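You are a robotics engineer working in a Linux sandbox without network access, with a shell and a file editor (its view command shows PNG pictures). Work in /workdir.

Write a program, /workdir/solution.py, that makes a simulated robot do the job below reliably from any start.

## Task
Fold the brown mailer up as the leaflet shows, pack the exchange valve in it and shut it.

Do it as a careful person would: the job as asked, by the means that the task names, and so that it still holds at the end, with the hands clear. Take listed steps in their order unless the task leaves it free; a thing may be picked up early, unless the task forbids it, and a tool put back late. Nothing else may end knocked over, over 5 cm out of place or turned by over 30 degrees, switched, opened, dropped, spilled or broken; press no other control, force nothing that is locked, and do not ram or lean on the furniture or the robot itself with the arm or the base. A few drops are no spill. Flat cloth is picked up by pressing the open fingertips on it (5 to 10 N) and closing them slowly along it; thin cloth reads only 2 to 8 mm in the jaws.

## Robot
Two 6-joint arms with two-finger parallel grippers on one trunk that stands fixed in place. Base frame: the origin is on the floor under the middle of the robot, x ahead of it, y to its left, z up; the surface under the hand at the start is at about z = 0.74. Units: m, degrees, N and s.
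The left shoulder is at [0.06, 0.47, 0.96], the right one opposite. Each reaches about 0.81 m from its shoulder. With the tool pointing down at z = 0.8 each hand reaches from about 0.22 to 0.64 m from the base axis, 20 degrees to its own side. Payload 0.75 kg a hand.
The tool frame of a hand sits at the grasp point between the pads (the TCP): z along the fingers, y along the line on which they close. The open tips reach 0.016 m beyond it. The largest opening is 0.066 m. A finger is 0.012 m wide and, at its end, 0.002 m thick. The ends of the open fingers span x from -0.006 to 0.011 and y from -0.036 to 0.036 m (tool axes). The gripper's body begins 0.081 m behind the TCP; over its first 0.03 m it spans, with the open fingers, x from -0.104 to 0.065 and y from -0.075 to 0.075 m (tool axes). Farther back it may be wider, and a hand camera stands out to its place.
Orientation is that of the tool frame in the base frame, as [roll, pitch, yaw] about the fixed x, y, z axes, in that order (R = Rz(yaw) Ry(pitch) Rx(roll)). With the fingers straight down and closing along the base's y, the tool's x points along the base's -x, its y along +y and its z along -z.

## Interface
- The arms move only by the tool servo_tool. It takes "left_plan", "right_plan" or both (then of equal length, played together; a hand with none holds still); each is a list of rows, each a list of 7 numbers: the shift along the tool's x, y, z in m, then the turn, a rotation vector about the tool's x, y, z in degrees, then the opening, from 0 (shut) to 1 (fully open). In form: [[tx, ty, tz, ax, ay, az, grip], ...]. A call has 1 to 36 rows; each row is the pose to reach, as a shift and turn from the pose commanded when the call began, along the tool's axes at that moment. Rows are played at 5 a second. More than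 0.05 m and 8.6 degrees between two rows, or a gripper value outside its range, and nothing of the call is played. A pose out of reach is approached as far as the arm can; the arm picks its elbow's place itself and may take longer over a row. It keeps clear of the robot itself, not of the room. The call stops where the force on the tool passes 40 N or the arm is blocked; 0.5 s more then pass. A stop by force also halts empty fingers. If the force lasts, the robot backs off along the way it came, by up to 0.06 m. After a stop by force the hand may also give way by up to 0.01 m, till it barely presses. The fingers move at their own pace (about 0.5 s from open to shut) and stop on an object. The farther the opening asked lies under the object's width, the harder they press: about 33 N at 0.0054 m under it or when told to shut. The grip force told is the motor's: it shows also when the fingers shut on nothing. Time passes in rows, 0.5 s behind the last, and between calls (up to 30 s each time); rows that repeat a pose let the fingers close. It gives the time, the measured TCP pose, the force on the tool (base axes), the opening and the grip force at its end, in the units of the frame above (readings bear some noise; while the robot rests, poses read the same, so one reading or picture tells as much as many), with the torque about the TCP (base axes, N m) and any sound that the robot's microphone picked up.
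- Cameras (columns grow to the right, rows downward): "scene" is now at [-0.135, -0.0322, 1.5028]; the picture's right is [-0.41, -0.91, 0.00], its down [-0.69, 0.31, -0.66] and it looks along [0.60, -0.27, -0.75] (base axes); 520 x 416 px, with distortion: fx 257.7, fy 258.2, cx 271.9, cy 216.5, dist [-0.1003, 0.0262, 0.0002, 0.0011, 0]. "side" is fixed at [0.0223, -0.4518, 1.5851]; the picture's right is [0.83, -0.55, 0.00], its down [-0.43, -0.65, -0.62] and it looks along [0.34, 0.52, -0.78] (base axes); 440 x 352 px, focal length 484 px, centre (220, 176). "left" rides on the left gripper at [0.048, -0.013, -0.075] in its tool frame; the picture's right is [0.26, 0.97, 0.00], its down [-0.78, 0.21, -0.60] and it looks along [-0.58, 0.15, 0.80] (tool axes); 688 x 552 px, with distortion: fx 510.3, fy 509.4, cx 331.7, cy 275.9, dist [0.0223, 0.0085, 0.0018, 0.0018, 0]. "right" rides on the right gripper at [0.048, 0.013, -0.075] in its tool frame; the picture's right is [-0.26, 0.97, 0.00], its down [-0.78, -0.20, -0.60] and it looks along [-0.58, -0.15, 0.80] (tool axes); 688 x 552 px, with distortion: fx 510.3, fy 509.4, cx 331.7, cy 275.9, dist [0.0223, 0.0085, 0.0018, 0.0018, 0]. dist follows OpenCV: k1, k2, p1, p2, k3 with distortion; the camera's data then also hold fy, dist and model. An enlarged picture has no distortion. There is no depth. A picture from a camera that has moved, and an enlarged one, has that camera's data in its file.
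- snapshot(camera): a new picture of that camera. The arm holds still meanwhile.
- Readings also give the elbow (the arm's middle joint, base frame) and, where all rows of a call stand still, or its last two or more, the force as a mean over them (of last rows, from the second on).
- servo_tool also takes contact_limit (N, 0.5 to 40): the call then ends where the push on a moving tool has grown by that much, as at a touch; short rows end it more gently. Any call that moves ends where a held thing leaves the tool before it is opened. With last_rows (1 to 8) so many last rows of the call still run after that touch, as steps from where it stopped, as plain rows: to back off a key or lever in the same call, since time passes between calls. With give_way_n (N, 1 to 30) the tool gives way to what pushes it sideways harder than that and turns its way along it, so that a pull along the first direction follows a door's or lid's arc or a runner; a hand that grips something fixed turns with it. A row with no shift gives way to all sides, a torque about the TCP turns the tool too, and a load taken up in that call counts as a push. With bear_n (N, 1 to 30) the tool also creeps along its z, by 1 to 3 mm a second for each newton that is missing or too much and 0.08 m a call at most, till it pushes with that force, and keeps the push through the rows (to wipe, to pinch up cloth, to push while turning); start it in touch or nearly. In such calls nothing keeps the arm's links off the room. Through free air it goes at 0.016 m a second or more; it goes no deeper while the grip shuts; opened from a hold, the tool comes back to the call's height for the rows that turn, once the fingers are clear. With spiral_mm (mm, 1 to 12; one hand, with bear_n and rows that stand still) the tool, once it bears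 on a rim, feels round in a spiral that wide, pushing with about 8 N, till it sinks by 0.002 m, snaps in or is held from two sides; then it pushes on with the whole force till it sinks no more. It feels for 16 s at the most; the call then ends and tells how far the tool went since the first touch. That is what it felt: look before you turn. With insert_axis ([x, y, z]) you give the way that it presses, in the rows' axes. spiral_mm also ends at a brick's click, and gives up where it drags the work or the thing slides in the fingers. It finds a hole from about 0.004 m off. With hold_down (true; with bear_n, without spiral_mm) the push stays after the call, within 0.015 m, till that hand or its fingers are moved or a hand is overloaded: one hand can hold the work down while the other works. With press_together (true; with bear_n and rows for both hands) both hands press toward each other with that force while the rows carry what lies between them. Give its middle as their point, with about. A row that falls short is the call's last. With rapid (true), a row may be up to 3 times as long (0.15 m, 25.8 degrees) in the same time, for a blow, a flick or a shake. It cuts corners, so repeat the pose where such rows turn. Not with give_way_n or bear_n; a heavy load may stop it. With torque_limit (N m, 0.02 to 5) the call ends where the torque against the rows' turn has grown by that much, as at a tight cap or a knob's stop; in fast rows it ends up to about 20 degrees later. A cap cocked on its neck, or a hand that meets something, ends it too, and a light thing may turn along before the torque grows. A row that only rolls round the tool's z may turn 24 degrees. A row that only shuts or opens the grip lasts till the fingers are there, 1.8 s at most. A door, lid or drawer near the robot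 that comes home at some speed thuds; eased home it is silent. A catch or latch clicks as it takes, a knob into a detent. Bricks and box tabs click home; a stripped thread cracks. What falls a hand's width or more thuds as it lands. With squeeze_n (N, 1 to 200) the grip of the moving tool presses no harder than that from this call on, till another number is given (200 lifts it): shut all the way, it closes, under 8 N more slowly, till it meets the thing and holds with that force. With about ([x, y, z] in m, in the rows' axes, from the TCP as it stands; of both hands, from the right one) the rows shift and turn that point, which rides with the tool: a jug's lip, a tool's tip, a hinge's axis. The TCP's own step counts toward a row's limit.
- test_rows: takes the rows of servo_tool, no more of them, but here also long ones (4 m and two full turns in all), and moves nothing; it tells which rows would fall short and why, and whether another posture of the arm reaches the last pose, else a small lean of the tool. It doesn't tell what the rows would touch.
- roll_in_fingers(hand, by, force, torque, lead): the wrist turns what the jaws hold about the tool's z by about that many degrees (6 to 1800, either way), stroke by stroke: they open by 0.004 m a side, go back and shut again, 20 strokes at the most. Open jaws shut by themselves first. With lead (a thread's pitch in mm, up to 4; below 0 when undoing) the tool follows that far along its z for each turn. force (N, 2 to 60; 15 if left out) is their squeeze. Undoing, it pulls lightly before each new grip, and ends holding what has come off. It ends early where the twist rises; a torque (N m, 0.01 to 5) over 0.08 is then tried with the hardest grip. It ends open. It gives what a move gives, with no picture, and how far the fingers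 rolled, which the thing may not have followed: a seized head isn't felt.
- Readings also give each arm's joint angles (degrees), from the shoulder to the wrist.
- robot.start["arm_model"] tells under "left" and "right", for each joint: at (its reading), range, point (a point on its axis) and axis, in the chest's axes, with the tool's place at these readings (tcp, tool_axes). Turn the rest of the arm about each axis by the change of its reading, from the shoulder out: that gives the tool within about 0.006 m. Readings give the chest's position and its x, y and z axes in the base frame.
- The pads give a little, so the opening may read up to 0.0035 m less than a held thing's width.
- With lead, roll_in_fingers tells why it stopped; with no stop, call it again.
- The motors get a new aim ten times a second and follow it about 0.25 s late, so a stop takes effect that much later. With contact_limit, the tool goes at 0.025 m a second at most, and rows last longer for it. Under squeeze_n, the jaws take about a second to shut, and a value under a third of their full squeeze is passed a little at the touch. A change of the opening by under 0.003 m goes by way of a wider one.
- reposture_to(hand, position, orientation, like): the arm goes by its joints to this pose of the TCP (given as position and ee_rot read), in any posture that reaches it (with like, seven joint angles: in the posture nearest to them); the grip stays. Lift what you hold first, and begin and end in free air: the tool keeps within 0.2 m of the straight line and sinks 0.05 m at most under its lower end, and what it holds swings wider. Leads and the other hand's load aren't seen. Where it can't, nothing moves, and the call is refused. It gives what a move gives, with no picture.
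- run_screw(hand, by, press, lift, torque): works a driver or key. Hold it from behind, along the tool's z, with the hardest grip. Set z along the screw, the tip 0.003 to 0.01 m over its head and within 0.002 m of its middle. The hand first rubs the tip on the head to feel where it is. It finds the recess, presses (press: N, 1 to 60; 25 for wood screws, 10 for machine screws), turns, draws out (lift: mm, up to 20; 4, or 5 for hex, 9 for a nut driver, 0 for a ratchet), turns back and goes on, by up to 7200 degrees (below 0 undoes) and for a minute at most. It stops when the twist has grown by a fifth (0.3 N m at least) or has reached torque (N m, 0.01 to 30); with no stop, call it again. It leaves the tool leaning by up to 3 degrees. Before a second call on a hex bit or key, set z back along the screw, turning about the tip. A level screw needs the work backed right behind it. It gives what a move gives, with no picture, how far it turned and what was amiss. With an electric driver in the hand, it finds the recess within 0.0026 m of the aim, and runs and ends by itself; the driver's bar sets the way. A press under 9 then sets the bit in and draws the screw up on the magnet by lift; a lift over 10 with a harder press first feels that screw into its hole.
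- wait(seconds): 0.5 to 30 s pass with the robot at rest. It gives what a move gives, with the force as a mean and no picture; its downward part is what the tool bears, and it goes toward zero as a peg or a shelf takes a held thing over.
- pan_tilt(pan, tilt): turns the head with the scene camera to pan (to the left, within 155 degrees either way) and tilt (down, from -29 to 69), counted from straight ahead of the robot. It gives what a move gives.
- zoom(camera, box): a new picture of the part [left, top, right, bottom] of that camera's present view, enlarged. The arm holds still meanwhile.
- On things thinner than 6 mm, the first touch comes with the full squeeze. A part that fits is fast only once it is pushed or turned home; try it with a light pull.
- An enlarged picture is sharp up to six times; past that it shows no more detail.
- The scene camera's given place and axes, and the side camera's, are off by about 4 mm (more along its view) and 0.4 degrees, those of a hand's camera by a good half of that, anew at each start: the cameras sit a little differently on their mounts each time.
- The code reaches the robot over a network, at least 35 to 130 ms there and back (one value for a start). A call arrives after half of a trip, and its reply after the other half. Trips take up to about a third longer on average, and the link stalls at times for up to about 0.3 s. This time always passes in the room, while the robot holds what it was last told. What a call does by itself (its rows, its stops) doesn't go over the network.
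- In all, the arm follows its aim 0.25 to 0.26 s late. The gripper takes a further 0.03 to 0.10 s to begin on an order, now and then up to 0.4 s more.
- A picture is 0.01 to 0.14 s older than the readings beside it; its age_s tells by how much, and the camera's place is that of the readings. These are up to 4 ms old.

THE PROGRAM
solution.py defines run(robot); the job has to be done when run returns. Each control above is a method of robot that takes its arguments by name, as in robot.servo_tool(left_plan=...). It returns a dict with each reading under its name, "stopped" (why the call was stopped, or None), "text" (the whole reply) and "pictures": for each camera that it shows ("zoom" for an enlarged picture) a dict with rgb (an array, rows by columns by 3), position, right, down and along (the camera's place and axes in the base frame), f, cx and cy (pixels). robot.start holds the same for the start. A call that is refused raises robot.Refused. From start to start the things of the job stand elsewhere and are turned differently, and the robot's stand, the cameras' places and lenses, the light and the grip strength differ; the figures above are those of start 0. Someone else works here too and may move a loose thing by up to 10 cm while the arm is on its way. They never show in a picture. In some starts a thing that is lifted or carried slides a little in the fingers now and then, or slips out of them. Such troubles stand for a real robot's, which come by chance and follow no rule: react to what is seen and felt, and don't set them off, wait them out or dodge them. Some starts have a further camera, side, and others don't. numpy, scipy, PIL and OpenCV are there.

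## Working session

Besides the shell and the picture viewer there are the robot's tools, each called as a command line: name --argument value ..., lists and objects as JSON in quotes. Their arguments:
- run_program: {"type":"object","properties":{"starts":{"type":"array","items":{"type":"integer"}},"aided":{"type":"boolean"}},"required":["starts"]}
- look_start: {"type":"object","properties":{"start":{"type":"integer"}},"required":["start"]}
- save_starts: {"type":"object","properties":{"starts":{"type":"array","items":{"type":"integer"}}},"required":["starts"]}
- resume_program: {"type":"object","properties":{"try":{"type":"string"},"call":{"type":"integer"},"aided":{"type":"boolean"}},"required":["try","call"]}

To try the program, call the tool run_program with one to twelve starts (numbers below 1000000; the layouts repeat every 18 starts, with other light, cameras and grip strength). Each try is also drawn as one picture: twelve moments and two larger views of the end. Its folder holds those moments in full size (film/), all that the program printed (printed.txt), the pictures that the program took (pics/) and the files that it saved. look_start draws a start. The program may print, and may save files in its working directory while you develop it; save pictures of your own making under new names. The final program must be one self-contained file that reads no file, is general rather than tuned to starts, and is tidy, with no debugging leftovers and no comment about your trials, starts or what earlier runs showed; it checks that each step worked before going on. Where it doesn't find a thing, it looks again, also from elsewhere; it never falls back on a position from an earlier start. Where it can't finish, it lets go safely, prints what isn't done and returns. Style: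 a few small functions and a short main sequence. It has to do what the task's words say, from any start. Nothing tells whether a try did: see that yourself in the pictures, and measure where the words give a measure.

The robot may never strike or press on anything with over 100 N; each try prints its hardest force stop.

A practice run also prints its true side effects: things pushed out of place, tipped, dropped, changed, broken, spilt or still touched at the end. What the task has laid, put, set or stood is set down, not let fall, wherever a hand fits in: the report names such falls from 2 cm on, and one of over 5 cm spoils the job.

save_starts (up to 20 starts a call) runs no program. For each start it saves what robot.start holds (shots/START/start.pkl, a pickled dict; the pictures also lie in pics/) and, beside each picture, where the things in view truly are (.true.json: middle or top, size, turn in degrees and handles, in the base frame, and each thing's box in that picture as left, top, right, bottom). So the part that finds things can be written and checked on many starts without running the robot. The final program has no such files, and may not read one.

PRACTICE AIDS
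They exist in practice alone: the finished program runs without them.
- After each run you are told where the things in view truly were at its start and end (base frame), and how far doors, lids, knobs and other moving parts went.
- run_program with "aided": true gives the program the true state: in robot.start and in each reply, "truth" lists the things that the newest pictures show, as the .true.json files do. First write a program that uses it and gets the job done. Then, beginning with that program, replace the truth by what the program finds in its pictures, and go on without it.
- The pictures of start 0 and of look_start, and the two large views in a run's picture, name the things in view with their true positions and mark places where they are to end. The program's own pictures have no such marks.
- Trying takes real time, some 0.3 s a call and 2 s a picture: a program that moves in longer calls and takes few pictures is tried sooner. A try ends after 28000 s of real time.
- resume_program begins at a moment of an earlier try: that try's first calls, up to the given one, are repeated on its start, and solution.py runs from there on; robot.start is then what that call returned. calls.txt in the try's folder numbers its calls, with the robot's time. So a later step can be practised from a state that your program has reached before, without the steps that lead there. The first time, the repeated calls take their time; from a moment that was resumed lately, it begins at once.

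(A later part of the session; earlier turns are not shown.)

```bash
cd /workdir && sed -n 860,1370p solution.py
```

```text
    """The left hand's pose when it pinches the left wing, with the back wall and the wing at these angles."""
    T = folded(('wing', LEFT), {'back': back, ('wing', LEFT): wing})
    return T @ pose((-depth, 182, CARD / 2), rx(-90) @ tool(LEFT, 78))


def leading_wing(back, lift, down):
    """The left hand leads the back wall to an angle by the wing, which it flattens on the way."""
    wing = np.interp(back, (10, 45, 90, 145), (36, 3, 0, -18))
    return dict(T=wing_grasp(back, wing), force=rx(back) @ (0, -down, lift))


def pinch_wing(c):
    """Slides a finger under the lifted wing and pinches it, while the right hand holds the bottom down."""
    press(c, {RIGHT: ((-30, -10, CARD), tool(RIGHT, 25, -3, 15))}, 15)
    T = wing_grasp(0, 36)
    R = T[:3, :3]
    under = vec(-112, 182, 1) - corner(R, 56)
    enter(c, LEFT, R, flip=True)
    grab(c, LEFT, [dict(p=under + (-45, 0, 70), grip=56), dict(p=under + (-40, 0, 8)),
                   dict(p=under + (-35, 0, 0), speed=30), dict(p=under, speed=50), dict(T=T, grip=0, rows=7)])


def fold_back(c):
    """Leads the back wall far over by the wing and presses it down, so that it springs back to upright."""
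    pinch_wing(c)
    c.move({LEFT: [leading_wing(a, np.interp(a, (0, 15, 25, 45), (.5, 3, 3, 1.6)), -1) for a in range(3, 82, 3)]})
    slide(c, WALL_PLACE, {LEFT: (0, -1.5, 0), RIGHT: (0, 0, -6)})
    c.move({LEFT: [leading_wing(81, 1.5, 4)]})
    let_go(c, RIGHT)
    c.move({LEFT: [leading_wing(a, 1.5, np.interp(a, (95, 152), (5, 2))) for a in range(84, 153, 4)]})
    press(c, {RIGHT: ((20, 11, 34), tool(RIGHT, 25, 5))}, 3)
    c.move({RIGHT: [dict(by=vec(0, -7, -12), force=(0, 0, -6), speed=20), dict(rows=3)]})
    c.move({RIGHT: [dict(force=(0, 0, -12), rows=3), dict(rows=3)]})
    c.call('wait', seconds=12)
    c.move({RIGHT: [FREE, dict(by=vec(0, 10, 20), speed=50)]})
    let_go(c, RIGHT)
    c.move({LEFT: [leading_wing(a, 0, 3) for a in range(148, 87, -6)] + [leading_wing(85, 0, 0)]})
    c.move({LEFT: [dict(grip=40, rows=3), dict(by=vec(-70, 0, 0)), dict(p=rest_place(LEFT))]})


def tipped(angle):
    """The blank tipped up about its back crease."""
    R = rx(-angle)
    return pose((0, 59, 0) - R @ (0, 59, 0), R)


def raise_front(c):
    """Tips the blank up by the wing, so that the right hand can pinch the front wall and bend it up."""
    hold = wing_grasp(c.angles['back'], 5)
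    enter(c, LEFT, hold[:3, :3], flip=True)
    grab(c, LEFT, [dict(p=hold[:3, 3] - (70, 0, 0), grip=45), dict(T=hold, speed=80)])
    c.move({LEFT: [dict(T=tipped(a) @ hold) for a in range(3, 31, 3)]})

    def at(tip, a, down=0):
        T = tipped(tip) @ folded('front', {'front': a}) @ pose((40, -84, CARD / 2), rx(90) @ tool(RIGHT))
        return dict(T=T, force=(0, 0, -down))

    T = at(15, 21)['T']
    enter(c, RIGHT, T[:3, :3])
    grab(c, RIGHT, [dict(p=T[:3, 3] + (190, 25, 80), grip=JAWS), dict(p=T[:3, 3] + (140, 12, 8)), dict(T=T)])
    c.move({RIGHT: [at(15 - k, 21 + 3 * k, 3) for k in range(1, 16)],
            LEFT: [dict(T=wing_grasp(c.angles['back'] - 30 + 2.8 * k, 5)) for k in range(1, 16)]})
    c.move({LEFT: [dict(T=wing_grasp(86, 5)), dict(grip=45, rows=3), dict(by=vec(-70, 0, 0)),
                   dict(p=rest_place(LEFT))]})
    c.move({RIGHT: [at(0, a, 3) for a in range(69, 109, 3)]})
    c.call('wait', seconds=2)
    c.move({RIGHT: [at(0, a, 1) for a in range(100, 59, -5)]
            + [dict(grip=25, force=(0, 0, 0), rows=3), dict(by=vec(0, -22, 40)), dict(by=vec(60, 0, 80)),
               dict(p=rest_place(RIGHT))]})


def fold_front(c):
    """Pushes the front wall far over and holds it there, so that it springs back to upright."""
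    press(c, {RIGHT: ((108, 14, CARD), tool(RIGHT, 40))}, 14)
    R = tool(LEFT, 10, -20)
    enter(c, LEFT, R)

    def at(a, push=0):
        T = folded('front', {'front': a})
        return dict(p=carry(T, (35, -104, 0)) - corner(R, 25, (0, -1, 0)), force=T[:3, 2] * push)

    first = at(30)['p']
    c.move({LEFT: [dict(p=(-120, -130, 150), grip=25), dict(p=first + (0, 0, 60)), dict(p=first, speed=80)]
            + [at(a, 3.5 * (a > 45)) for a in range(36, 157, 6)]})
    c.move({LEFT: [at(156, 8), dict(rows=3)]})
    c.call('wait', seconds=12)
    c.move({LEFT: [at(a) for a in range(145, 69, -15)]
            + [dict(by=vec(0, -10, 45)), dict(p=(-150, -110, 150)), dict(p=rest_place(LEFT))]})
    let_go(c, RIGHT)


def on_ear(c, wall, s, angle, push=0):
    """A low-lying finger behind an ear's end; pushed higher up, the wall would tip and jam the ear on the side."""
    def blend(start, end):
        return np.interp(angle, (30, 130), (start, end))

    T = folded((wall + ' ear', s), {wall: blend(c.angles[wall], min(84, c.angles[wall])), (wall + ' ear', s): angle})
    if wall == 'back':
        spot, R = (s * 134, 92, -6), rz(blend(0, -35 * s)) @ tool(s, blend(58, 55))
    else:
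        spot, R = (s * blend(140, 134), blend(-77, -88), -6), tool(s, 54)
    return dict(p=carry(T, spot), R=R, force=T[:3, 2] * push)


def fold_ears(c, s):
    """Folds the two ears of one side far in, so that they spring back to square."""
    hold_bottom(c, -s)
    for wall in ('back', 'front'):
        if c.angles[wall + ' ear', s] > 78:
            continue
        first = on_ear(c, wall, s, -50)
        enter(c, s, first['R'], flip=True)
        c.move({s: [{**first, 'by': vec(s * 60, 0, 70), 'grip': 0}, {**first, 'by': vec(s * 25, 0, 15)}, first]
                + [on_ear(c, wall, s, a, 1.5) for a in range(-32, 159, 10)]}, speed=100)
        c.call('wait', seconds=7)
        c.move({s: [on_ear(c, wall, s, a) for a in range(145, 69, -15)]
                + [dict(by=vec(s * 50, 0, 60)), dict(p=rest_place(s))]})
    let_go(c, -s)


def square_walls(c, s):
    """Pushes the walls up so that their ears sink below the side wall's top; the lid's wing stays clear of the side."""
    enter(c, s, tool(s, 35))
    back = [dict(p=(s * 175, 122, 135), grip=0), dict(p=(s * 118, 122, 125)), dict(p=(s * 118, 81, 125), speed=60),
            dict(rows=3), dict(p=(s * 118, 100, 125), speed=40), dict(p=(s * 180, 100, 135))]
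    front = [dict(p=(s * 170, -105, 135)), dict(p=(s * 60, -105, 42)), dict(p=(s * 60, -61, 42), speed=60),
             dict(rows=3), dict(p=(s * 60, -75, 42), speed=30), dict(p=(s * 100, -100, 130))]
    c.move({s: back + front + [dict(p=rest_place(s))]})


def lift_side(c, s):
    """Wedges a finger under the edge of a flat side and breaks the crease of its outer wall."""
    def at(a):
        return dict(p=carry(folded(('outer', s), {('outer', s): a}), (s * 197, -5, 0)) + off, force=(0, 0, 0))

    hold_bottom(c, -s, 18)
    off = push_edge(c, s, vec(s * 219, -5, 0), scoop(s, 45))
    c.move({s: [at(a) for a in range(3, 76, 4)] + [dict(rows=5)], -s: [dict(force=(0, 0, -18), rows=10)]})
    c.move({s: [at(a) for a in range(65, 19, -9)] + [dict(by=vec(s * 70, 0, 40)), dict(p=rest_place(s))]})
    let_go(c, -s)


def on_side(s, angles, r, R, push=0, gap=None):
    """A fingertip on an inner wall, r from its crease; with gap, the other finger is so far behind the outer wall."""
    T = folded(('inner', s), dict(zip(side_creases(s), angles)))
    p = carry(T, (s * (163 + r), -25, 0))
    grip = 0 if gap is None else min(JAWS, (gap + max(0, 99.8 - s * p[0])) / abs(R[0, 1]))
    return dict(p=p - corner(R, grip, (-s, 0, 0)), R=R, grip=grip, force=push * T[:3, 2])


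def crease_side(c, s):
    """Pushes a side wall up and breaks the crease at its top.

    The finger starts close to that crease and draws away from it, so that the inner wall's crease is spared.
    """
    R, (outer, top, inner) = scoop(s, 50), (c.angles[name] for name in side_creases(s))
    start = on_side(s, (max(3, outer - 10), top, inner), 44, R)
    hold_bottom(c, -s)
    square_walls(c, s)
    enter(c, s, R, flip=True)
    c.move({s: [{**start, 'by': vec(s * 50, 0, 15)}, {**start, 'speed': 60}]
            + [on_side(s, (a, top + 5, inner + 5), 40, R, 1.5) for a in np.linspace(outer, 90, 10)]})
    c.move({s: [on_side(s, (a, top, inner), r, R) for a, r in ((65, 38), (42, 32), (44, 7))]
            + [on_side(s, (a, 8, 12), 7, R, 1.5) for a in range(50, 91, 8)]
            + [on_side(s, (90, a, 14), r, R, 10) for a, r in np.linspace((16, 7), (72, 16), 8)]})
    c.move({s: [dict(by=vec(-s * 3, 0, -4), force=(-s * 5, 0, -12), rows=3),
                dict(force=(-s * 6, 0, -22), rows=3), dict(rows=2)]})
    c.call('wait', seconds=7)
    c.move({s: [FREE, dict(by=vec(s * 10, 0, 15), speed=60), dict(p=(s * 175, -25, 85), speed=80),
                dict(p=rest_place(s))]})
    let_go(c, -s)


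def work_tabs_in(c, s):
    """Slides the pinch down the walls, then rocks it so that the inner wall goes down, until the tabs click."""
    c.clicked = False
    c.move({s: [dict(rows=3)]}, squeeze_n=14)
    for force, down in ((13, 1), (19, 1), (19, 3), (19, 3)):
        if c.tips(s)[2, 3] > 20:
            c.move({s: [dict(force=(0, 0, -force), by=vec(0, 0, -down), rows=3)]})
    for again in (False, True, True, True):
        if again:
            c.move({s: [dict(rows=3), dict(R=scoop(s, 7, 4), force=(0, 0, -13), rows=6)]}, squeeze_n=12)
        c.move({s: [dict(force=(0, 0, -10), rows=5), dict(R=scoop(s, -7, 4), rows=6), dict(rows=3)]}, squeeze_n=200)
        if c.clicked:
            return


def roll_side(c, s):
    """Rolls the inner wall down between the fingers, pinches the two walls together and works the tabs home."""
    outer, top, inner = (c.angles[name] for name in side_creases(s))
    bend, R = top + inner, scoop(s, 15, 4)
    start = on_side(s, (outer - 14, 52, bend - 52), 35, R, gap=JAWS)
    way = [{**start, 'by': vec(s * 30, 0, 25)}, {**start, 'speed': 60}]
    way += [on_side(s, (outer - 14 + (104 - outer) * k, 52 + 12 * k, bend - 52), 35, R, 1.5, JAWS)
            for k in np.linspace(.2, 1, 5)]
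    hold_bottom(c, -s)
    enter(c, s, scoop(s, -10, 4))
    c.move({s: way})
    way = []
    for a in np.linspace(bend + 20, 175, 12):
        top = np.interp(a, (76, 100, 155, 178), (66, 86, 86, 68))
        way.append(on_side(s, (90, top, a - top), np.interp(a, (105, 150), (35, 45)),
                           scoop(s, np.interp(a, (90, 140), (15, 3)), 4), 3, np.interp(a, (105, 130), (25, 0))))
    grab(c, s, way + [dict(grip=0, by=vec(s * 2, 0, 1), rows=4)], 6, 21)
    work_tabs_in(c, s)
    c.move({s: [dict(p=(*c.aim(s)[:2, 3], c.tips(s)[2, 3]), force=(0, 0, 0), rows=3),
                dict(R=scoop(s, 0, 4), grip=20, rows=4), dict(rows=2)]})
    R = tool(s, 5, -8)
    p = vec(s * 91, -25, 62) - R[:, 0] * 2.5
    c.move({s: [dict(by=vec(0, 0, 75)), dict(p=p + (0, 0, 20), R=R, grip=0), dict(p=p, speed=40),
                dict(force=(0, 0, -25), rows=4), dict(rows=6)]})
    let_go(c, s)
    let_go(c, -s)


def on_valve(where, lean, back=0, up=0):
    """The right hand's pose with its fingers round the valve's middle, or that much to the back and above."""
    along = pose((where[0, 3], where[1, 3], 0), rz((heading(where) + 90) % 180 - 90))
    return along @ pose((0, back, up + 23), rx(lean)) @ pose((0, 0, -11), tool(RIGHT))


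def take_valve(c, lean):
    """Grips the valve by its middle, having looked again from just above it; gives its place."""
    c.jump(RIGHT, c.box @ on_valve(find_valve(c), lean, up=115))
    here = find_valve(c)
    c.move({RIGHT: [dict(T=on_valve(here, lean, up=100), grip=JAWS), dict(rows=2),
                    dict(T=on_valve(here, lean, up=45))]})
    c.move({RIGHT: [dict(T=on_valve(here, lean), speed=25)]}, contact_limit=18)
    grab(c, RIGHT, [dict(rows=2)], 31, 39)
    return here


def set_valve_aside(c):
    """Moves the valve out of the room that the blank and the right hand need."""
    here, there = take_valve(c, 0), np.linalg.inv(c.box) @ VALVE_ASIDE
    c.move({RIGHT: [dict(T=on_valve(here, 0, up=14), force=(0, 0, 3), speed=50), dict(T=on_valve(there, 0, up=14)),
                    dict(T=on_valve(there, 0), force=(0, 0, 0), speed=30), dict(rows=2)]})
    c.move({RIGHT: [dict(grip=JAWS, rows=4), dict(by=vec(0, 0, 130))]})
    c.jump(RIGHT, place(345, -290, -90) @ pose((0, 0, 200), tool(RIGHT, 25)))


def on_flap(c, s, angle, down=0):
    """A hand pinching one end of the tuck flap."""
    T = folded('flap', {**c.angles, 'flap': angle}) @ pose((s * 52, 253, CARD / 2), rx(-90) @ tool(s, 58))
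    return dict(T=T, force=(0, 0, -down))


def take_flap(c, s):
    T = on_flap(c, s, c.angles['flap'])['T']
    enter(c, s, T[:3, :3], flip=True)
    grab(c, s, [dict(T=T @ pose((0, 0, -70)), grip=50), dict(T=T, speed=80)])
    c.move({s: [on_flap(c, s, c.angles['flap'], 7)]})


def leave_flap(c, s):
    c.move({s: [FREE, dict(grip=25, rows=3), dict(T=c.aim(s) @ pose((0, 0, -70))), dict(p=rest_place(s))]})


def fold_flap(c, s):
    """Bends the tuck flap only so far that its spring will hold the lid shut."""
    c.move({s: [on_flap(c, s, a, np.interp(a, (0, 100), (8, 5))) for a in range(5, 101, 5)]})
    c.call('wait', seconds=3)
    c.move({s: [on_flap(c, s, a, 5) for a in range(94, 53, -5)]})
    c.angles['flap'] = 54


def fold_wing(c, s):
    """Bends a wing with a pinch, then squeezes it against the lid so that it springs back to square."""
    wing = ('wing', s)

    def held(a):
        return folded(wing, {**c.angles, wing: a}) @ pose((s * 111, 190, CARD / 2), rx(-90) @ tool(s, 78))

    def squeezed(a, push=0):
        p = carry(folded(wing, {wing: a}), (s * 124, 183, 0))
        grip = p[2] + np.interp(a, (100, 130), (14, -2))
        T = folded('lid', c.angles) @ pose(p - (0, 0, grip / 2), rx(-90) @ tool(s, 78))
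        return dict(T=T, grip=grip, force=(-s * push * np.sin(np.radians(a)), 0, 0))

    T = held(c.angles[wing])
    enter(c, s, T[:3, :3], flip=True)
    grab(c, s, [dict(T=T @ pose((0, 0, -70)), grip=50), dict(T=T, speed=80)])
    c.move({s: [dict(T=held(a)) for a in range(5, 106, 5)]})
    c.call('wait', seconds=3)
    c.move({s: [dict(T=held(a)) for a in range(99, 53, -5)]
            + [dict(grip=25, rows=3), dict(T=held(54) @ pose((0, 0, -45)))]})
    c.move({s: [{**squeezed(54), 'by': vec(s * 45, 0, 0)}] + [squeezed(a, 5) for a in range(52, 153, 5)],
            -s: [dict(rows=12), dict(force=(s * 3, 0, -7), rows=5)]}, speed=100)
    c.call('wait', seconds=7)
    away = [{**squeezed(90), 'grip': JAWS, 'by': vec(0, -6, 0), 'rows': 3}, dict(by=vec(s * 70, 0, 0))]
    c.move({s: [squeezed(a) for a in range(140, 109, -15)] + away + [dict(p=rest_place(s))],
            -s: [dict(force=(0, 0, -5), rows=3)]})


def pack(c):
    """Carries the valve low over the table to the box's side, then over the wall and down between the walls."""
    def at(back, up, **more):
        return dict(T=on_valve(np.eye(4), 13, back, up), **more)

    here = take_valve(c, 13)
    c.move({RIGHT: [dict(T=on_valve(here, 13, up=15), force=(0, 0, 3), speed=50)]})
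    if here[0, 3] > 130:
        c.move({RIGHT: [dict(by=vec(max(0, 280 - here[0, 3]), 0, 0)), at(-22, 15, by=vec(280, 0, 0))]})
        look(c)
    c.move({RIGHT: [dict(by=vec(0, 0, 65)), at(-22, 80), at(-22, 35, speed=80), at(6, 12, speed=60),
                    at(6, 3, force=(0, 0, 0), speed=20), dict(rows=2)]})
    c.move({RIGHT: [dict(grip=46, rows=4), at(-2, 40, speed=60), at(-35, 80), dict(p=rest_place(RIGHT))]})


def fold_lid_side(c, s):
    """One hand holds the tuck flap, and folds it if it is still flat; the other folds the wing."""
    take_flap(c, -s)
    if c.angles['flap'] < 40:
        fold_flap(c, -s)
    fold_wing(c, s)
    leave_flap(c, -s)


BACKSTOP = vec(55, 65.3, 45)


def on_lid(lid, flap, back=90):
    """A point on the outside of the tuck flap, and one on the lid near its front edge."""
    angles = {'back': back, 'lid': lid, 'flap': flap}
    return carry(folded('flap', angles), (10, 269, -1)), carry(folded('lid', angles), (10, 209, -1))


def fingers_at(point, finger, lean, grip, force=(0, 0, 0)):
    """The left hand, leaned to the front, with its front (-1) or its back (1) fingertip at a point."""
    R = tool(LEFT, 12, -lean)
    return dict(p=point - finger * R[:, 1] * grip / 2, R=R, grip=grip, force=force)


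def tuck(c):
    """Leans the lid over by its flap, bends the flap in between the fingers and lowers it behind the front wall."""
    def led(lid, flap, push=0, pull=0, back=90):
        force = rx(back + lid + flap) @ (0, pull, push)
        return fingers_at(on_lid(lid, flap, back)[0], -1, np.interp(lid, (50, 80), (22, 45)),
                          np.interp(lid, (50, 58), (48, 0)), force)

    def forked(lid, flap):
        low, high = on_lid(lid, flap)
        _, y, z = high - low
        return fingers_at(low, -1, np.degrees(np.arctan2(z, y)), np.hypot(y, z), rx(90 + lid) @ (0, -2.5, 1.5))

    lid = c.angles['lid']
    first = led(lid, c.angles['flap'] - 5, back=c.angles['back'])
    enter(c, LEFT, first['R'])
    c.move({LEFT: [{**first, 'p': (-130, first['p'][1], max(200, first['p'][2] + 60))}, {**first, 'by': vec(0, 0, 20)},
                   {**first, 'speed': 60}]})
    way = [led(max(lid, a), flap, push) for a, flap, push in ((4, 60, 1.5), (8, 74, 2.5), (12, 84, 3.5))]
    way += [led(a, flap, 3.8, np.sign(48 - lid)) for a, flap in np.linspace((max(lid, 12), 84), (48, 95), 9)[1:]]
    c.move({LEFT: way, RIGHT: [dict(rows=7), dict(p=BACKSTOP, rows=4)]}, speed=100)
    c.move({LEFT: [forked(a, flap) for a, flap in np.linspace((48, 95), (56, 111), 5)[1:]] + [dict(rows=2)],
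            RIGHT: [dict(force=(0, -1.5, 0), rows=2)]}, speed=100)
    c.move({LEFT: [forked(a, 111) for a in range(58, 71, 3)]}, speed=60)
    c.move({LEFT: [fingers_at(on_lid(70, 90)[1], 1, 36, 44, (0, 0, -2)),
                   fingers_at(on_lid(77, 90)[1], 1, 22, 48, (0, 0, -2))]}, speed=50)


def shut(c):
    """The right hand backs the box up; the left tucks the flap in, if it is not in, and presses the lid home."""
    def pressing(lid, grip, force):
        return fingers_at(on_lid(lid, 90)[1], 1, 22, grip, (0, 0, -force))

    enter(c, RIGHT, rz(min(28, -63 - heading(c.box))) @ tool(RIGHT, 52))
    c.move({RIGHT: [dict(p=BACKSTOP + (130, 30, 40), grip=0), dict(p=BACKSTOP + (0, 17, 0))]})
    if c.angles['lid'] > 60 and c.angles['flap'] > 80:
        enter(c, LEFT, tool(LEFT, 12, -22))
        c.move({LEFT: [{**pressing(35, 48, 0), 'by': vec(-100, 0, 30)}, pressing(45, 48, 0), pressing(60, 48, 0)]})
    else:
        tuck(c)
    c.move({LEFT: [pressing(83, 48, 2), pressing(91, 48, 4), {**pressing(91, 33, 5), 'rows': 4}],
            RIGHT: [FREE]}, speed=50)
    c.call('wait', seconds=10)
    c.move({LEFT: [{**pressing(90, 48, 0), 'rows': 4}, dict(by=vec(0, 0, 25), speed=40),
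                   dict(by=vec(0, 0, 50)), dict(p=rest_place(LEFT))],
            RIGHT: [dict(by=vec(0, 15, 0), speed=50), dict(by=vec(130, 15, 40)), dict(p=rest_place(RIGHT))]})


# ---------------------------------------------------------------- the job

# Where the mailer stands for each part of the work, and how far from there it may be.
FLAT_STAGE, WALL_STAGE, LID_STAGE = (place(306, 0, -90), 12), (WALL_PLACE, 40), (place(392, -3, -92), 22)
# A side's three creases when it is flat, lifted, creased, half rolled and latched.
SIDE_STATES = ((3, 3, 3), (35, 5, 5), (50, 52, 15), (50, 40, 65), (90, 90, 90))
# The lid and its flap: sprung back to various angles, partly tucked in, and shut.
LID_STATES = ((3, 55), (22, 57), (42, 58), (62, 58), (82, 58), (76, 98), (91, 89))


def centre(c, where, slack):
    """Slides the mailer to a place unless it is near there, or a half-folded side leaves nowhere to press."""
    for _ in range(2):
        if apart(c.box, where) > slack and not any(10 < c.angles['outer', s] < 80 for s in SIDES):
            drag(c, where)
            look(c)


def ensure(c, job, stage, step, done, tries=6):
    """Does a step, again if need be, until done() finds that it has worked."""
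    for _ in range(tries):
        try:
            if stage:
                centre(c, *stage)
            step()
        except (Trouble, c.robot.Refused) as trouble:
            print(f'{job}: {trouble}')
            withdraw(c)
        if done():
            return
    raise Trouble(f'could not {job}')


def fold(c, job, stage, step, goals):
    """Makes sure of a fold; goals gives, for each crease, the least angle that will do and the usual one."""
    def done():
        before, usual = {name: c.angles[name] for name in goals}, {name: goals[name][1] for name in goals}
        partly = [{**usual, name: before[name]} for name in goals if usual[name] > before[name] + 30]
        look(c, before, usual, *partly[:2 * (len(partly) > 1)])
        return all(c.angles[name] >= least for name, (least, _) in goals.items())

    ensure(c, job, stage, step, done)


def prepare(c):
    """Finds the blank, calibrates both arms on it and clears the room round it."""
    def valve_aside():
        look(c)
        find_valve(c)
        return np.linalg.norm((c.valve - VALVE_ASIDE)[:3, 3]) < 30

    survey(c)
    for s in SIDES:
        if not any(calibrate(c, s) for _ in range(3)):
            raise Trouble(f'could not calibrate the {NAME[s]} arm')
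    ensure(c, 'set the valve aside', None, lambda: set_valve_aside(c), valve_aside)


def fold_walls(c):
    def back():
        if c.angles['wing', LEFT] < 10:
            fold(c, 'lift a wing', FLAT_STAGE, lambda: raise_wing(c), {('wing', LEFT): (10, 26)})
        fold_back(c)

    fold(c, 'fold the back wall up', FLAT_STAGE, back,
         {'back': (72, 88), ('wing', LEFT): (-90, 2), **{('back ear', s): (-90, -28) for s in SIDES}})
    fold(c, 'lift the front wall', WALL_STAGE, lambda: raise_front(c),
         {'front': (35, 55), 'back': (60, 88), **{('back ear', s): (-90, -22) for s in SIDES}})
    fold(c, 'fold the front wall up', WALL_STAGE, lambda: fold_front(c),
         {'front': (74, 88), **{('front ear', s): (-90, -12) for s in SIDES}})
    for s in SIDES:
        fold(c, f'fold the {NAME[s]} ears in', (WALL_PLACE, 28), lambda: fold_ears(c, s),
             {('back ear', s): (72, 89), ('front ear', s): (72, 89), 'back': (60, 85), 'front': (55, 79)})


def fold_side(c, s):
    """Lifts, creases and rolls a side, each time going on from the state in which it is seen."""
    def step():
        outer, top, inner = (c.angles[name] for name in side_creases(s))
        (lift_side if outer < 15 else crease_side if outer + top + inner < 85 else roll_side)(c, s)

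    def latched():
        around = {name: c.angles[name] for name in ('front', 'back', ('front ear', s), ('back ear', s))}
        look(c, *({**around, **dict(zip(side_creases(s), state))} for state in SIDE_STATES))
        return c.angles['outer', s] > 82 and c.angles['top', s] + c.angles['inner', s] > 160

    ensure(c, f'roll the {NAME[s]} side into its slots', WALL_STAGE, step, latched, tries=9)


def fold_sides(c):
    for s in SIDES:
        fold_side(c, s)


def pack_valve(c):
    def packed():
        look(c)
        valve = find_valve(c)
        return np.all(abs(carry(valve, block((-66, 66), (-25, 25), (0,)))) < (94, 60, 1))

    ensure(c, 'pack the valve', LID_STAGE, lambda: pack(c), packed)


def shut_lid(c):
    def closed():
        c.call('wait', seconds=5)
        c.angles['back'] = 90
        look(c, *({'lid': lid, 'flap': flap} for lid, flap in LID_STATES))
        return c.angles['lid'] > 83 and c.angles['flap'] > 72

    for s in SIDES:
        fold(c, f'fold the tuck flap and the {NAME[s]} wing', LID_STAGE, lambda: fold_lid_side(c, s),
             {'flap': (40, 54), ('wing', s): (80, 92)})
    ensure(c, 'shut the lid', LID_STAGE, lambda: shut(c), closed)


JOB = (('making ready', prepare), ('folding the walls and ears', fold_walls), ('rolling the sides', fold_sides),
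       ('packing the valve', pack_valve), ('shutting the lid', shut_lid))


def run(robot):
    c = Cell(robot)
    for number, (_, part) in enumerate(JOB):
        try:
            part(c)
        except (Trouble, robot.Refused) as trouble:
            withdraw(c)
            print(f'Stopped: {trouble}. Not done:', ', '.join(name for name, _ in JOB[number:]))
            return
    print('The mailer is folded, packed and shut.')
```

```bash
cd /workdir && cp solution.py final_085.py && rm -rf p_old7 && cp -r p p_old7
```

```text
(no output)
```

run_program --starts '[54,55,56,57,58,59,60,61,62,63]'

```text
start 54: the program ran to its end; ended at 961 s after 314 calls; force stops 0; side effects: none; picture: runs/085_start54/film.png
truly, at the start (base frame, m): brown mailer middle [0.287, -0.005, 0.741], turned -66.0 degrees; exchange valve middle [0.435, -0.263, 0.763], turned -63.0 degrees; brown mailer inside top [0.29, -0.003, 0.743], turned -66.0 degrees; brown mailer left back ear middle [0.317, 0.141, 0.741], turned to 0.0 degrees (shut 90.0, open 0.0); brown mailer back wall middle [0.367, 0.031, 0.741], turned to -0.0 degrees (shut 90.0, open 0.0); brown mailer left lid wing middle [0.403, 0.166, 0.741], turned to 0.0 degrees (shut 90.0, open 0.0); brown mailer lid middle [0.446, 0.066, 0.741], turned to -0.0 degrees (shut 90.0, open 0.0); brown mailer left outer wall middle [0.235, 0.112, 0.741], turned to -0.0 degrees (shut 90.0, open 0.0); brown mailer left wall top middle [0.222, 0.141, 0.741], turned to 0.0 degrees (shut 90.0, open 0.0); brown mailer right inner wall middle [0.364, -0.18, 0.741], turned to 0.0 degrees (shut 90.0, open 0.0); brown mailer left inner wall middle [0.209, 0.17, 0.741], turned to 0.0 degrees (shut 90.0, open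 0.0); brown mailer right wall top middle [0.352, -0.151, 0.741], turned to 0.0 degrees (shut 90.0, open 0.0); brown mailer tuck flap middle [0.522, 0.1, 0.741], turned to -0.0 degrees (shut 90.0, open 0.0); brown mailer left front ear middle [0.158, 0.071, 0.741], turned to -0.0 degrees (shut 90.0, open 0.0); brown mailer right back ear middle [0.415, -0.08, 0.741], turned to 0.0 degrees (shut 90.0, open 0.0); brown mailer front wall middle [0.206, -0.04, 0.741], turned to 0.0 degrees (shut 90.0, open 0.0)
truly, at the end (base frame, m): brown mailer middle [0.41, -0.003, 0.741], turned -91.0 degrees; exchange valve middle [0.416, -0.001, 0.766], turned -92.0 degrees; brown mailer inside top [0.414, -0.004, 0.743], turned -91.0 degrees; brown mailer left wall top middle [0.412, 0.092, 0.8], turned to 88.0 degrees (shut 90.0, open 0.0); brown mailer right wall top middle [0.408, -0.099, 0.8], turned to 88.0 degrees (shut 90.0, open 0.0); brown mailer left outer wall middle [0.412, 0.095, 0.771], turned to 89.5 degrees (shut 90.0, open 0.0); brown mailer right outer wall middle [0.408, -0.102, 0.771], turned to 89.5 degrees (shut 90.0, open 0.0); brown mailer left front ear middle [0.378, 0.092, 0.77], turned to 89.5 degrees (shut 90.0, open 0.0); brown mailer right front ear middle [0.375, -0.098, 0.77], turned to 89.5 degrees (shut 90.0, open 0.0); brown mailer left inner wall middle [0.412, 0.088, 0.771], turned to 91.3 degrees (shut 90.0, open 0.0); brown mailer left lid wing middle [0.412, 0.083, 0.776], turned to 91.1 degrees (shut 90.0, open 0.0); brown mailer right inner wall middle [0.408, -0.095, 0.771], turned to 91.3 degrees (shut 90.0, open 0.0); brown mailer right lid wing middle [0.409, -0.09, 0.776], turned to 91.8 degrees (shut 90.0, open 0.0); brown mailer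 right back ear middle [0.441, -0.099, 0.769], turned to 89.5 degrees (shut 90.0, open 0.0); brown mailer left back ear middle [0.444, 0.091, 0.769], turned to 89.5 degrees (shut 90.0, open 0.0); brown mailer lid middle [0.411, -0.003, 0.797], turned to 91.3 degrees (shut 90.0, open 0.0)
truly, parts that move: brown mailer left back ear turns from 90 (shut) to 0 (open) degrees: 0 at the start, -62.4 to 152.9 on the way, 89.5 at the end; brown mailer back wall turns from 90 (shut) to 0 (open) degrees: -0 at the start, -0 to 157.3 on the way, 91.3 at the end; brown mailer left lid wing turns from 90 (shut) to 0 (open) degrees: 0 at the start, -17.1 to 154.3 on the way, 91.1 at the end; brown mailer lid turns from 90 (shut) to 0 (open) degrees: -0 at the start, -6.3 to 91.3 on the way, 91.3 at the end; brown mailer left outer wall turns from 90 (shut) to 0 (open) degrees: -0 at the start, -0 to 90.5 on the way, 89.5 at the end; brown mailer left wall top turns from 90 (shut) to 0 (open) degrees: 0 at the start, 0 to 99.1 on the way, 88 at the end; brown mailer right inner wall turns from 90 (shut) to 0 (open) degrees: 0 at the start, 0 to 109.3 on the way, 91.3 at the end; brown mailer left inner wall turns from 90 (shut) to 0 (open) degrees: 0 at the start, 0 to 106.2 on the way, 91.3 at the end
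pack the valve: a hand has lost its hold
The mailer is folded, packed and shut.

start 55: the program ran to its end; ended at 1067 s after 350 calls; force stops 0; side effects: none; picture: runs/085_start55/film.png
truly, at the start (base frame, m): brown mailer middle [0.265, 0.113, 0.741], turned -101.0 degrees; exchange valve middle [0.387, -0.107, 0.763], turned -39.0 degrees; brown mailer inside top [0.269, 0.112, 0.743], turned -101.0 degrees; brown mailer right wall top middle [0.234, -0.044, 0.741], turned to 0.0 degrees (shut 90.0, open 0.0); brown mailer right back ear middle [0.326, -0.023, 0.741], turned to 0.0 degrees (shut 90.0, open 0.0); brown mailer right outer wall middle [0.24, -0.012, 0.741], turned to -0.0 degrees (shut 90.0, open 0.0); brown mailer right inner wall middle [0.227, -0.075, 0.741], turned to 0.0 degrees (shut 90.0, open 0.0); brown mailer right lid wing middle [0.416, -0.028, 0.741], turned to 0.0 degrees (shut 90.0, open 0.0); brown mailer right front ear middle [0.156, 0.011, 0.741], turned to -0.0 degrees (shut 90.0, open 0.0); brown mailer back wall middle [0.352, 0.095, 0.741], turned to -0.0 degrees (shut 90.0, open 0.0); brown mailer lid middle [0.436, 0.078, 0.741], turned to -0.0 degrees (shut 90.0, open 0.0); brown mailer front wall middle [0.179, 0.13, 0.741], turned to 0.0 degrees (shut 90.0, open 0.0); brown mailer left wall top middle [0.297, 0.269, 0.741], turned to 0.0 degrees (shut 90.0, open 0.0); brown mailer left outer wall middle [0.29, 0.238, 0.741], turned to -0.0 degrees (shut 90.0, open 0.0); brown mailer left back ear middle [0.374, 0.214, 0.741], turned to 0.0 degrees (shut 90.0, open 0.0); brown mailer left inner wall middle [0.303, 0.3, 0.741], turned to 0.0 degrees (shut 90.0, open 0.0)
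truly, at the end (base frame, m): brown mailer middle [0.411, 0.006, 0.741], turned -92.0 degrees; exchange valve middle [0.416, 0.008, 0.766], turned -93.0 degrees; brown mailer inside top [0.415, 0.005, 0.743], turned -92.0 degrees; brown mailer left wall top middle [0.415, 0.101, 0.799], turned to 92.1 degrees (shut 90.0, open 0.0); brown mailer right wall top middle [0.407, -0.09, 0.8], turned to 85.8 degrees (shut 90.0, open 0.0); brown mailer left outer wall middle [0.415, 0.104, 0.771], turned to 89.5 degrees (shut 90.0, open 0.0); brown mailer left front ear middle [0.382, 0.102, 0.77], turned to 89.5 degrees (shut 90.0, open 0.0); brown mailer right outer wall middle [0.407, -0.093, 0.771], turned to 89.5 degrees (shut 90.0, open 0.0); brown mailer left inner wall middle [0.415, 0.097, 0.771], turned to 87.2 degrees (shut 90.0, open 0.0); brown mailer left lid wing middle [0.415, 0.092, 0.776], turned to 91.7 degrees (shut 90.0, open 0.0); brown mailer right front ear middle [0.374, -0.088, 0.77], turned to 89.5 degrees (shut 90.0, open 0.0); brown mailer right inner wall middle [0.407, -0.086, 0.771], turned to 93.4 degrees (shut 90.0, open 0.0); brown mailer right lid wing middle [0.408, -0.081, 0.776], turned to 91.0 degrees (shut 90.0, open 0.0); brown mailer left back ear middle [0.447, 0.099, 0.769], turned to 89.5 degrees (shut 90.0, open 0.0); brown mailer right back ear middle [0.44, -0.091, 0.769], turned to 89.5 degrees (shut 90.0, open 0.0); brown mailer lid middle [0.412, 0.006, 0.797], turned to 91.2 degrees (shut 90.0, open 0.0)
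truly, parts that move: brown mailer right wall top turns from 90 (shut) to 0 (open) degrees: 0 at the start, -0.2 to 98.5 on the way, 85.8 at the end; brown mailer right back ear turns from 90 (shut) to 0 (open) degrees: 0 at the start, -58 to 154 on the way, 89.5 at the end; brown mailer right outer wall turns from 90 (shut) to 0 (open) degrees: -0 at the start, -0 to 90.6 on the way, 89.5 at the end; brown mailer right inner wall turns from 90 (shut) to 0 (open) degrees: 0 at the start, 0 to 110.8 on the way, 93.4 at the end; brown mailer right lid wing turns from 90 (shut) to 0 (open) degrees: 0 at the start, 0 to 159.4 on the way, 91 at the end; brown mailer right front ear turns from 90 (shut) to 0 (open) degrees: -0 at the start, -32.1 to 156.2 on the way, 89.5 at the end; brown mailer back wall turns from 90 (shut) to 0 (open) degrees: -0 at the start, -0 to 156 on the way, 91.3 at the end; brown mailer lid turns from 90 (shut) to 0 (open) degrees: -0 at the start, -4.8 to 91.2 on the way, 91.2 at the end
set the valve aside: a hand has lost its hold
The mailer is folded, packed and shut.

start 56: the program ran to its end; ended at 944 s after 306 calls; force stops 0; side effects: none; picture: runs/085_start56/film.png
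truly, at the start (base frame, m): brown mailer middle [0.373, 0.084, 0.741], turned -58.0 degrees; exchange valve middle [0.346, -0.184, 0.763], turned 104.0 degrees; brown mailer inside top [0.377, 0.086, 0.743], turned -58.0 degrees; brown mailer left back ear middle [0.383, 0.233, 0.741], turned to 0.0 degrees (shut 90.0, open 0.0); brown mailer left outer wall middle [0.306, 0.192, 0.741], turned to -0.0 degrees (shut 90.0, open 0.0); brown mailer left wall top middle [0.289, 0.22, 0.741], turned to 0.0 degrees (shut 90.0, open 0.0); brown mailer back wall middle [0.448, 0.131, 0.741], turned to -0.0 degrees (shut 90.0, open 0.0); brown mailer left inner wall middle [0.272, 0.247, 0.741], turned to 0.0 degrees (shut 90.0, open 0.0); brown mailer left lid wing middle [0.465, 0.269, 0.741], turned to 0.0 degrees (shut 90.0, open 0.0); brown mailer left front ear middle [0.236, 0.141, 0.741], turned to -0.0 degrees (shut 90.0, open 0.0); brown mailer lid middle [0.521, 0.176, 0.741], turned to -0.0 degrees (shut 90.0, open 0.0); brown mailer right front ear middle [0.364, -0.065, 0.741], turned to -0.0 degrees (shut 90.0, open 0.0); brown mailer front wall middle [0.299, 0.038, 0.741], turned to 0.0 degrees (shut 90.0, open 0.0); brown mailer right outer wall middle [0.441, -0.024, 0.741], turned to -0.0 degrees (shut 90.0, open 0.0); brown mailer right wall top middle [0.458, -0.052, 0.741], turned to 0.0 degrees (shut 90.0, open 0.0); brown mailer right inner wall middle [0.475, -0.079, 0.741], turned to 0.0 degrees (shut 90.0, open 0.0)
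truly, at the end (base frame, m): brown mailer middle [0.407, 0.005, 0.741], turned -92.0 degrees; exchange valve middle [0.412, 0.005, 0.766], turned 85.0 degrees; brown mailer inside top [0.411, 0.005, 0.743], turned -92.0 degrees; brown mailer left wall top middle [0.411, 0.1, 0.8], turned to 88.4 degrees (shut 90.0, open 0.0); brown mailer right wall top middle [0.404, -0.09, 0.8], turned to 85.6 degrees (shut 90.0, open 0.0); brown mailer left outer wall middle [0.411, 0.103, 0.771], turned to 89.5 degrees (shut 90.0, open 0.0); brown mailer right outer wall middle [0.404, -0.094, 0.771], turned to 89.5 degrees (shut 90.0, open 0.0); brown mailer left front ear middle [0.378, 0.101, 0.77], turned to 89.5 degrees (shut 90.0, open 0.0); brown mailer left inner wall middle [0.411, 0.096, 0.771], turned to 90.9 degrees (shut 90.0, open 0.0); brown mailer right front ear middle [0.37, -0.089, 0.77], turned to 89.5 degrees (shut 90.0, open 0.0); brown mailer left lid wing middle [0.411, 0.091, 0.776], turned to 90.9 degrees (shut 90.0, open 0.0); brown mailer right inner wall middle [0.404, -0.086, 0.772], turned to 93.6 degrees (shut 90.0, open 0.0); brown mailer right lid wing middle [0.404, -0.082, 0.776], turned to 91.1 degrees (shut 90.0, open 0.0); brown mailer right back ear middle [0.436, -0.091, 0.769], turned to 89.5 degrees (shut 90.0, open 0.0); brown mailer left back ear middle [0.444, 0.099, 0.769], turned to 89.5 degrees (shut 90.0, open 0.0); brown mailer lid middle [0.408, 0.005, 0.797], turned to 91.3 degrees (shut 90.0, open 0.0)
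truly, parts that move: brown mailer left back ear turns from 90 (shut) to 0 (open) degrees: 0 at the start, -58.9 to 152.5 on the way, 89.5 at the end; brown mailer left outer wall turns from 90 (shut) to 0 (open) degrees: -0 at the start, -0 to 90.6 on the way, 89.5 at the end; brown mailer left wall top turns from 90 (shut) to 0 (open) degrees: 0 at the start, 0 to 99 on the way, 88.4 at the end; brown mailer back wall turns from 90 (shut) to 0 (open) degrees: -0 at the start, -0 to 156.3 on the way, 91.3 at the end; brown mailer left inner wall turns from 90 (shut) to 0 (open) degrees: 0 at the start, 0 to 98.8 on the way, 90.9 at the end; brown mailer left lid wing turns from 90 (shut) to 0 (open) degrees: 0 at the start, -17.9 to 154.4 on the way, 90.9 at the end; brown mailer left front ear turns from 90 (shut) to 0 (open) degrees: -0 at the start, -31.5 to 151 on the way, 89.5 at the end; brown mailer lid turns from 90 (shut) to 0 (open) degrees: -0 at the start, -4.8 to 91.3 on the way, 91.3 at the end
The mailer is folded, packed and shut.

start 57: the program ran to its end; ended at 945 s after 308 calls; force stops 0; side effects: none; picture: runs/085_start57/film.png
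truly, at the start (base frame, m): brown mailer middle [0.3, 0.086, 0.741], turned -120.0 degrees; exchange valve middle [0.3, -0.204, 0.763], turned -70.0 degrees; brown mailer inside top [0.304, 0.084, 0.743], turned -120.0 degrees; brown mailer left outer wall middle [0.363, 0.197, 0.741], turned to -0.0 degrees (shut 90.0, open 0.0); brown mailer right back ear middle [0.316, -0.062, 0.741], turned to 0.0 degrees (shut 90.0, open 0.0); brown mailer right lid wing middle [0.399, -0.095, 0.741], turned to 0.0 degrees (shut 90.0, open 0.0); brown mailer left front ear middle [0.285, 0.234, 0.741], turned to -0.0 degrees (shut 90.0, open 0.0); brown mailer left wall top middle [0.379, 0.225, 0.741], turned to 0.0 degrees (shut 90.0, open 0.0); brown mailer front wall middle [0.224, 0.13, 0.741], turned to 0.0 degrees (shut 90.0, open 0.0); brown mailer left back ear middle [0.435, 0.149, 0.741], turned to 0.0 degrees (shut 90.0, open 0.0); brown mailer back wall middle [0.377, 0.043, 0.741], turned to -0.0 degrees (shut 90.0, open 0.0); brown mailer left inner wall middle [0.395, 0.253, 0.741], turned to 0.0 degrees (shut 90.0, open 0.0); brown mailer right wall top middle [0.221, -0.053, 0.741], turned to 0.0 degrees (shut 90.0, open 0.0); brown mailer right inner wall middle [0.205, -0.08, 0.741], turned to 0.0 degrees (shut 90.0, open 0.0); brown mailer right outer wall middle [0.237, -0.024, 0.741], turned to -0.0 degrees (shut 90.0, open 0.0); brown mailer lid middle [0.452, 0.0, 0.741], turned to -0.0 degrees (shut 90.0, open 0.0)
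truly, at the end (base frame, m): brown mailer middle [0.406, -0.008, 0.741], turned -91.0 degrees; exchange valve middle [0.41, -0.007, 0.766], turned -92.0 degrees; brown mailer inside top [0.41, -0.008, 0.743], turned -91.0 degrees; brown mailer right wall top middle [0.403, -0.103, 0.8], turned to 88.0 degrees (shut 90.0, open 0.0); brown mailer left wall top middle [0.408, 0.087, 0.8], turned to 87.0 degrees (shut 90.0, open 0.0); brown mailer right outer wall middle [0.403, -0.106, 0.771], turned to 89.5 degrees (shut 90.0, open 0.0); brown mailer left outer wall middle [0.408, 0.091, 0.771], turned to 89.5 degrees (shut 90.0, open 0.0); brown mailer left front ear middle [0.374, 0.088, 0.77], turned to 89.5 degrees (shut 90.0, open 0.0); brown mailer right front ear middle [0.37, -0.102, 0.77], turned to 89.5 degrees (shut 90.0, open 0.0); brown mailer right inner wall middle [0.404, -0.099, 0.771], turned to 91.3 degrees (shut 90.0, open 0.0); brown mailer left inner wall middle [0.408, 0.084, 0.771], turned to 92.3 degrees (shut 90.0, open 0.0); brown mailer left lid wing middle [0.408, 0.079, 0.776], turned to 89.9 degrees (shut 90.0, open 0.0); brown mailer right lid wing middle [0.404, -0.094, 0.776], turned to 92.3 degrees (shut 90.0, open 0.0); brown mailer right back ear middle [0.436, -0.104, 0.769], turned to 89.5 degrees (shut 90.0, open 0.0); brown mailer left back ear middle [0.44, 0.086, 0.769], turned to 89.5 degrees (shut 90.0, open 0.0); brown mailer lid middle [0.406, -0.008, 0.797], turned to 91.1 degrees (shut 90.0, open 0.0)
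truly, parts that move: brown mailer left outer wall turns from 90 (shut) to 0 (open) degrees: -0 at the start, -0 to 90.6 on the way, 89.5 at the end; brown mailer right back ear turns from 90 (shut) to 0 (open) degrees: 0 at the start, -49.3 to 153.9 on the way, 89.5 at the end; brown mailer right lid wing turns from 90 (shut) to 0 (open) degrees: 0 at the start, 0 to 156.3 on the way, 92.3 at the end; brown mailer left front ear turns from 90 (shut) to 0 (open) degrees: -0 at the start, -35.5 to 148.8 on the way, 89.5 at the end; brown mailer left wall top turns from 90 (shut) to 0 (open) degrees: 0 at the start, -0.1 to 99.1 on the way, 87 at the end; brown mailer front wall turns from 90 (shut) to 0 (open) degrees: 0 at the start, 0 to 150.2 on the way, 89 at the end; brown mailer left back ear turns from 90 (shut) to 0 (open) degrees: 0 at the start, -49.3 to 151 on the way, 89.5 at the end; brown mailer back wall turns from 90 (shut) to 0 (open) degrees: -0 at the start, -0 to 153.5 on the way, 91.3 at the end
The mailer is folded, packed and shut.

start 58: the program ran to its end; ended at 980 s after 314 calls; force stops 1, the hardest at 40 N; side effects: none; picture: runs/085_start58/film.png
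truly, at the start (base frame, m): brown mailer middle [0.32, 0.021, 0.741], turned -83.0 degrees; exchange valve middle [0.491, -0.175, 0.763], turned 6.0 degrees; brown mailer inside top [0.324, 0.021, 0.743], turned -83.0 degrees; brown mailer right inner wall middle [0.342, -0.17, 0.741], turned to 0.0 degrees (shut 90.0, open 0.0); brown mailer right wall top middle [0.339, -0.138, 0.741], turned to 0.0 degrees (shut 90.0, open 0.0); brown mailer right outer wall middle [0.335, -0.106, 0.741], turned to -0.0 degrees (shut 90.0, open 0.0); brown mailer right back ear middle [0.42, -0.09, 0.741], turned to 0.0 degrees (shut 90.0, open 0.0); brown mailer right front ear middle [0.248, -0.109, 0.741], turned to -0.0 degrees (shut 90.0, open 0.0); brown mailer right lid wing middle [0.507, -0.067, 0.741], turned to 0.0 degrees (shut 90.0, open 0.0); brown mailer back wall middle [0.408, 0.031, 0.741], turned to -0.0 degrees (shut 90.0, open 0.0); brown mailer lid middle [0.494, 0.041, 0.741], turned to -0.0 degrees (shut 90.0, open 0.0); brown mailer front wall middle [0.233, 0.011, 0.741], turned to 0.0 degrees (shut 90.0, open 0.0); brown mailer left front ear middle [0.221, 0.131, 0.741], turned to -0.0 degrees (shut 90.0, open 0.0); brown mailer left outer wall middle [0.306, 0.148, 0.741], turned to -0.0 degrees (shut 90.0, open 0.0); brown mailer left wall top middle [0.302, 0.18, 0.741], turned to 0.0 degrees (shut 90.0, open 0.0); brown mailer left inner wall middle [0.299, 0.211, 0.741], turned to 0.0 degrees (shut 90.0, open 0.0)
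truly, at the end (base frame, m): brown mailer middle [0.405, 0.003, 0.741], turned -93.0 degrees; exchange valve middle [0.41, 0.005, 0.766], turned -94.0 degrees; brown mailer inside top [0.409, 0.003, 0.743], turned -93.0 degrees; brown mailer left wall top middle [0.41, 0.099, 0.8], turned to 89.3 degrees (shut 90.0, open 0.0); brown mailer right wall top middle [0.401, -0.092, 0.8], turned to 88.7 degrees (shut 90.0, open 0.0); brown mailer left outer wall middle [0.41, 0.102, 0.771], turned to 89.5 degrees (shut 90.0, open 0.0); brown mailer left front ear middle [0.377, 0.1, 0.77], turned to 89.5 degrees (shut 90.0, open 0.0); brown mailer right outer wall middle [0.401, -0.095, 0.771], turned to 89.5 degrees (shut 90.0, open 0.0); brown mailer left inner wall middle [0.41, 0.095, 0.771], turned to 89.9 degrees (shut 90.0, open 0.0); brown mailer right front ear middle [0.367, -0.09, 0.77], turned to 89.5 degrees (shut 90.0, open 0.0); brown mailer left lid wing middle [0.41, 0.09, 0.776], turned to 91.1 degrees (shut 90.0, open 0.0); brown mailer right inner wall middle [0.401, -0.088, 0.771], turned to 90.6 degrees (shut 90.0, open 0.0); brown mailer right lid wing middle [0.401, -0.083, 0.776], turned to 91.5 degrees (shut 90.0, open 0.0); brown mailer left back ear middle [0.443, 0.097, 0.769], turned to 89.5 degrees (shut 90.0, open 0.0); brown mailer right back ear middle [0.433, -0.093, 0.769], turned to 89.5 degrees (shut 90.0, open 0.0); brown mailer lid middle [0.406, 0.003, 0.797], turned to 91.4 degrees (shut 90.0, open 0.0)
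truly, parts that move: brown mailer right inner wall turns from 90 (shut) to 0 (open) degrees: 0 at the start, 0 to 100.2 on the way, 90.6 at the end; brown mailer right wall top turns from 90 (shut) to 0 (open) degrees: 0 at the start, -0.2 to 98.6 on the way, 88.7 at the end; brown mailer right outer wall turns from 90 (shut) to 0 (open) degrees: -0 at the start, -0 to 90.6 on the way, 89.5 at the end; brown mailer right back ear turns from 90 (shut) to 0 (open) degrees: 0 at the start, -59.5 to 154.3 on the way, 89.5 at the end; brown mailer right front ear turns from 90 (shut) to 0 (open) degrees: -0 at the start, -43.8 to 153.5 on the way, 89.5 at the end; brown mailer right lid wing turns from 90 (shut) to 0 (open) degrees: 0 at the start, 0 to 155.7 on the way, 91.5 at the end; brown mailer back wall turns from 90 (shut) to 0 (open) degrees: -0 at the start, -0 to 156.5 on the way, 91.3 at the end; brown mailer lid turns from 90 (shut) to 0 (open) degrees: -0 at the start, -4.6 to 91.4 on the way, 91.4 at the end
roll the left side into its slots: a move was stopped (stopped in row 4 (right hand): the force on the tool passed its limit at 40 N (the readings are from after the stop); the commanded pose is now the measured one)
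The mailer is folded, packed and shut.

start 59: the program ran to its end; ended at 1000 s after 315 calls; force stops 0; side effects: none; picture: runs/085_start59/film.png
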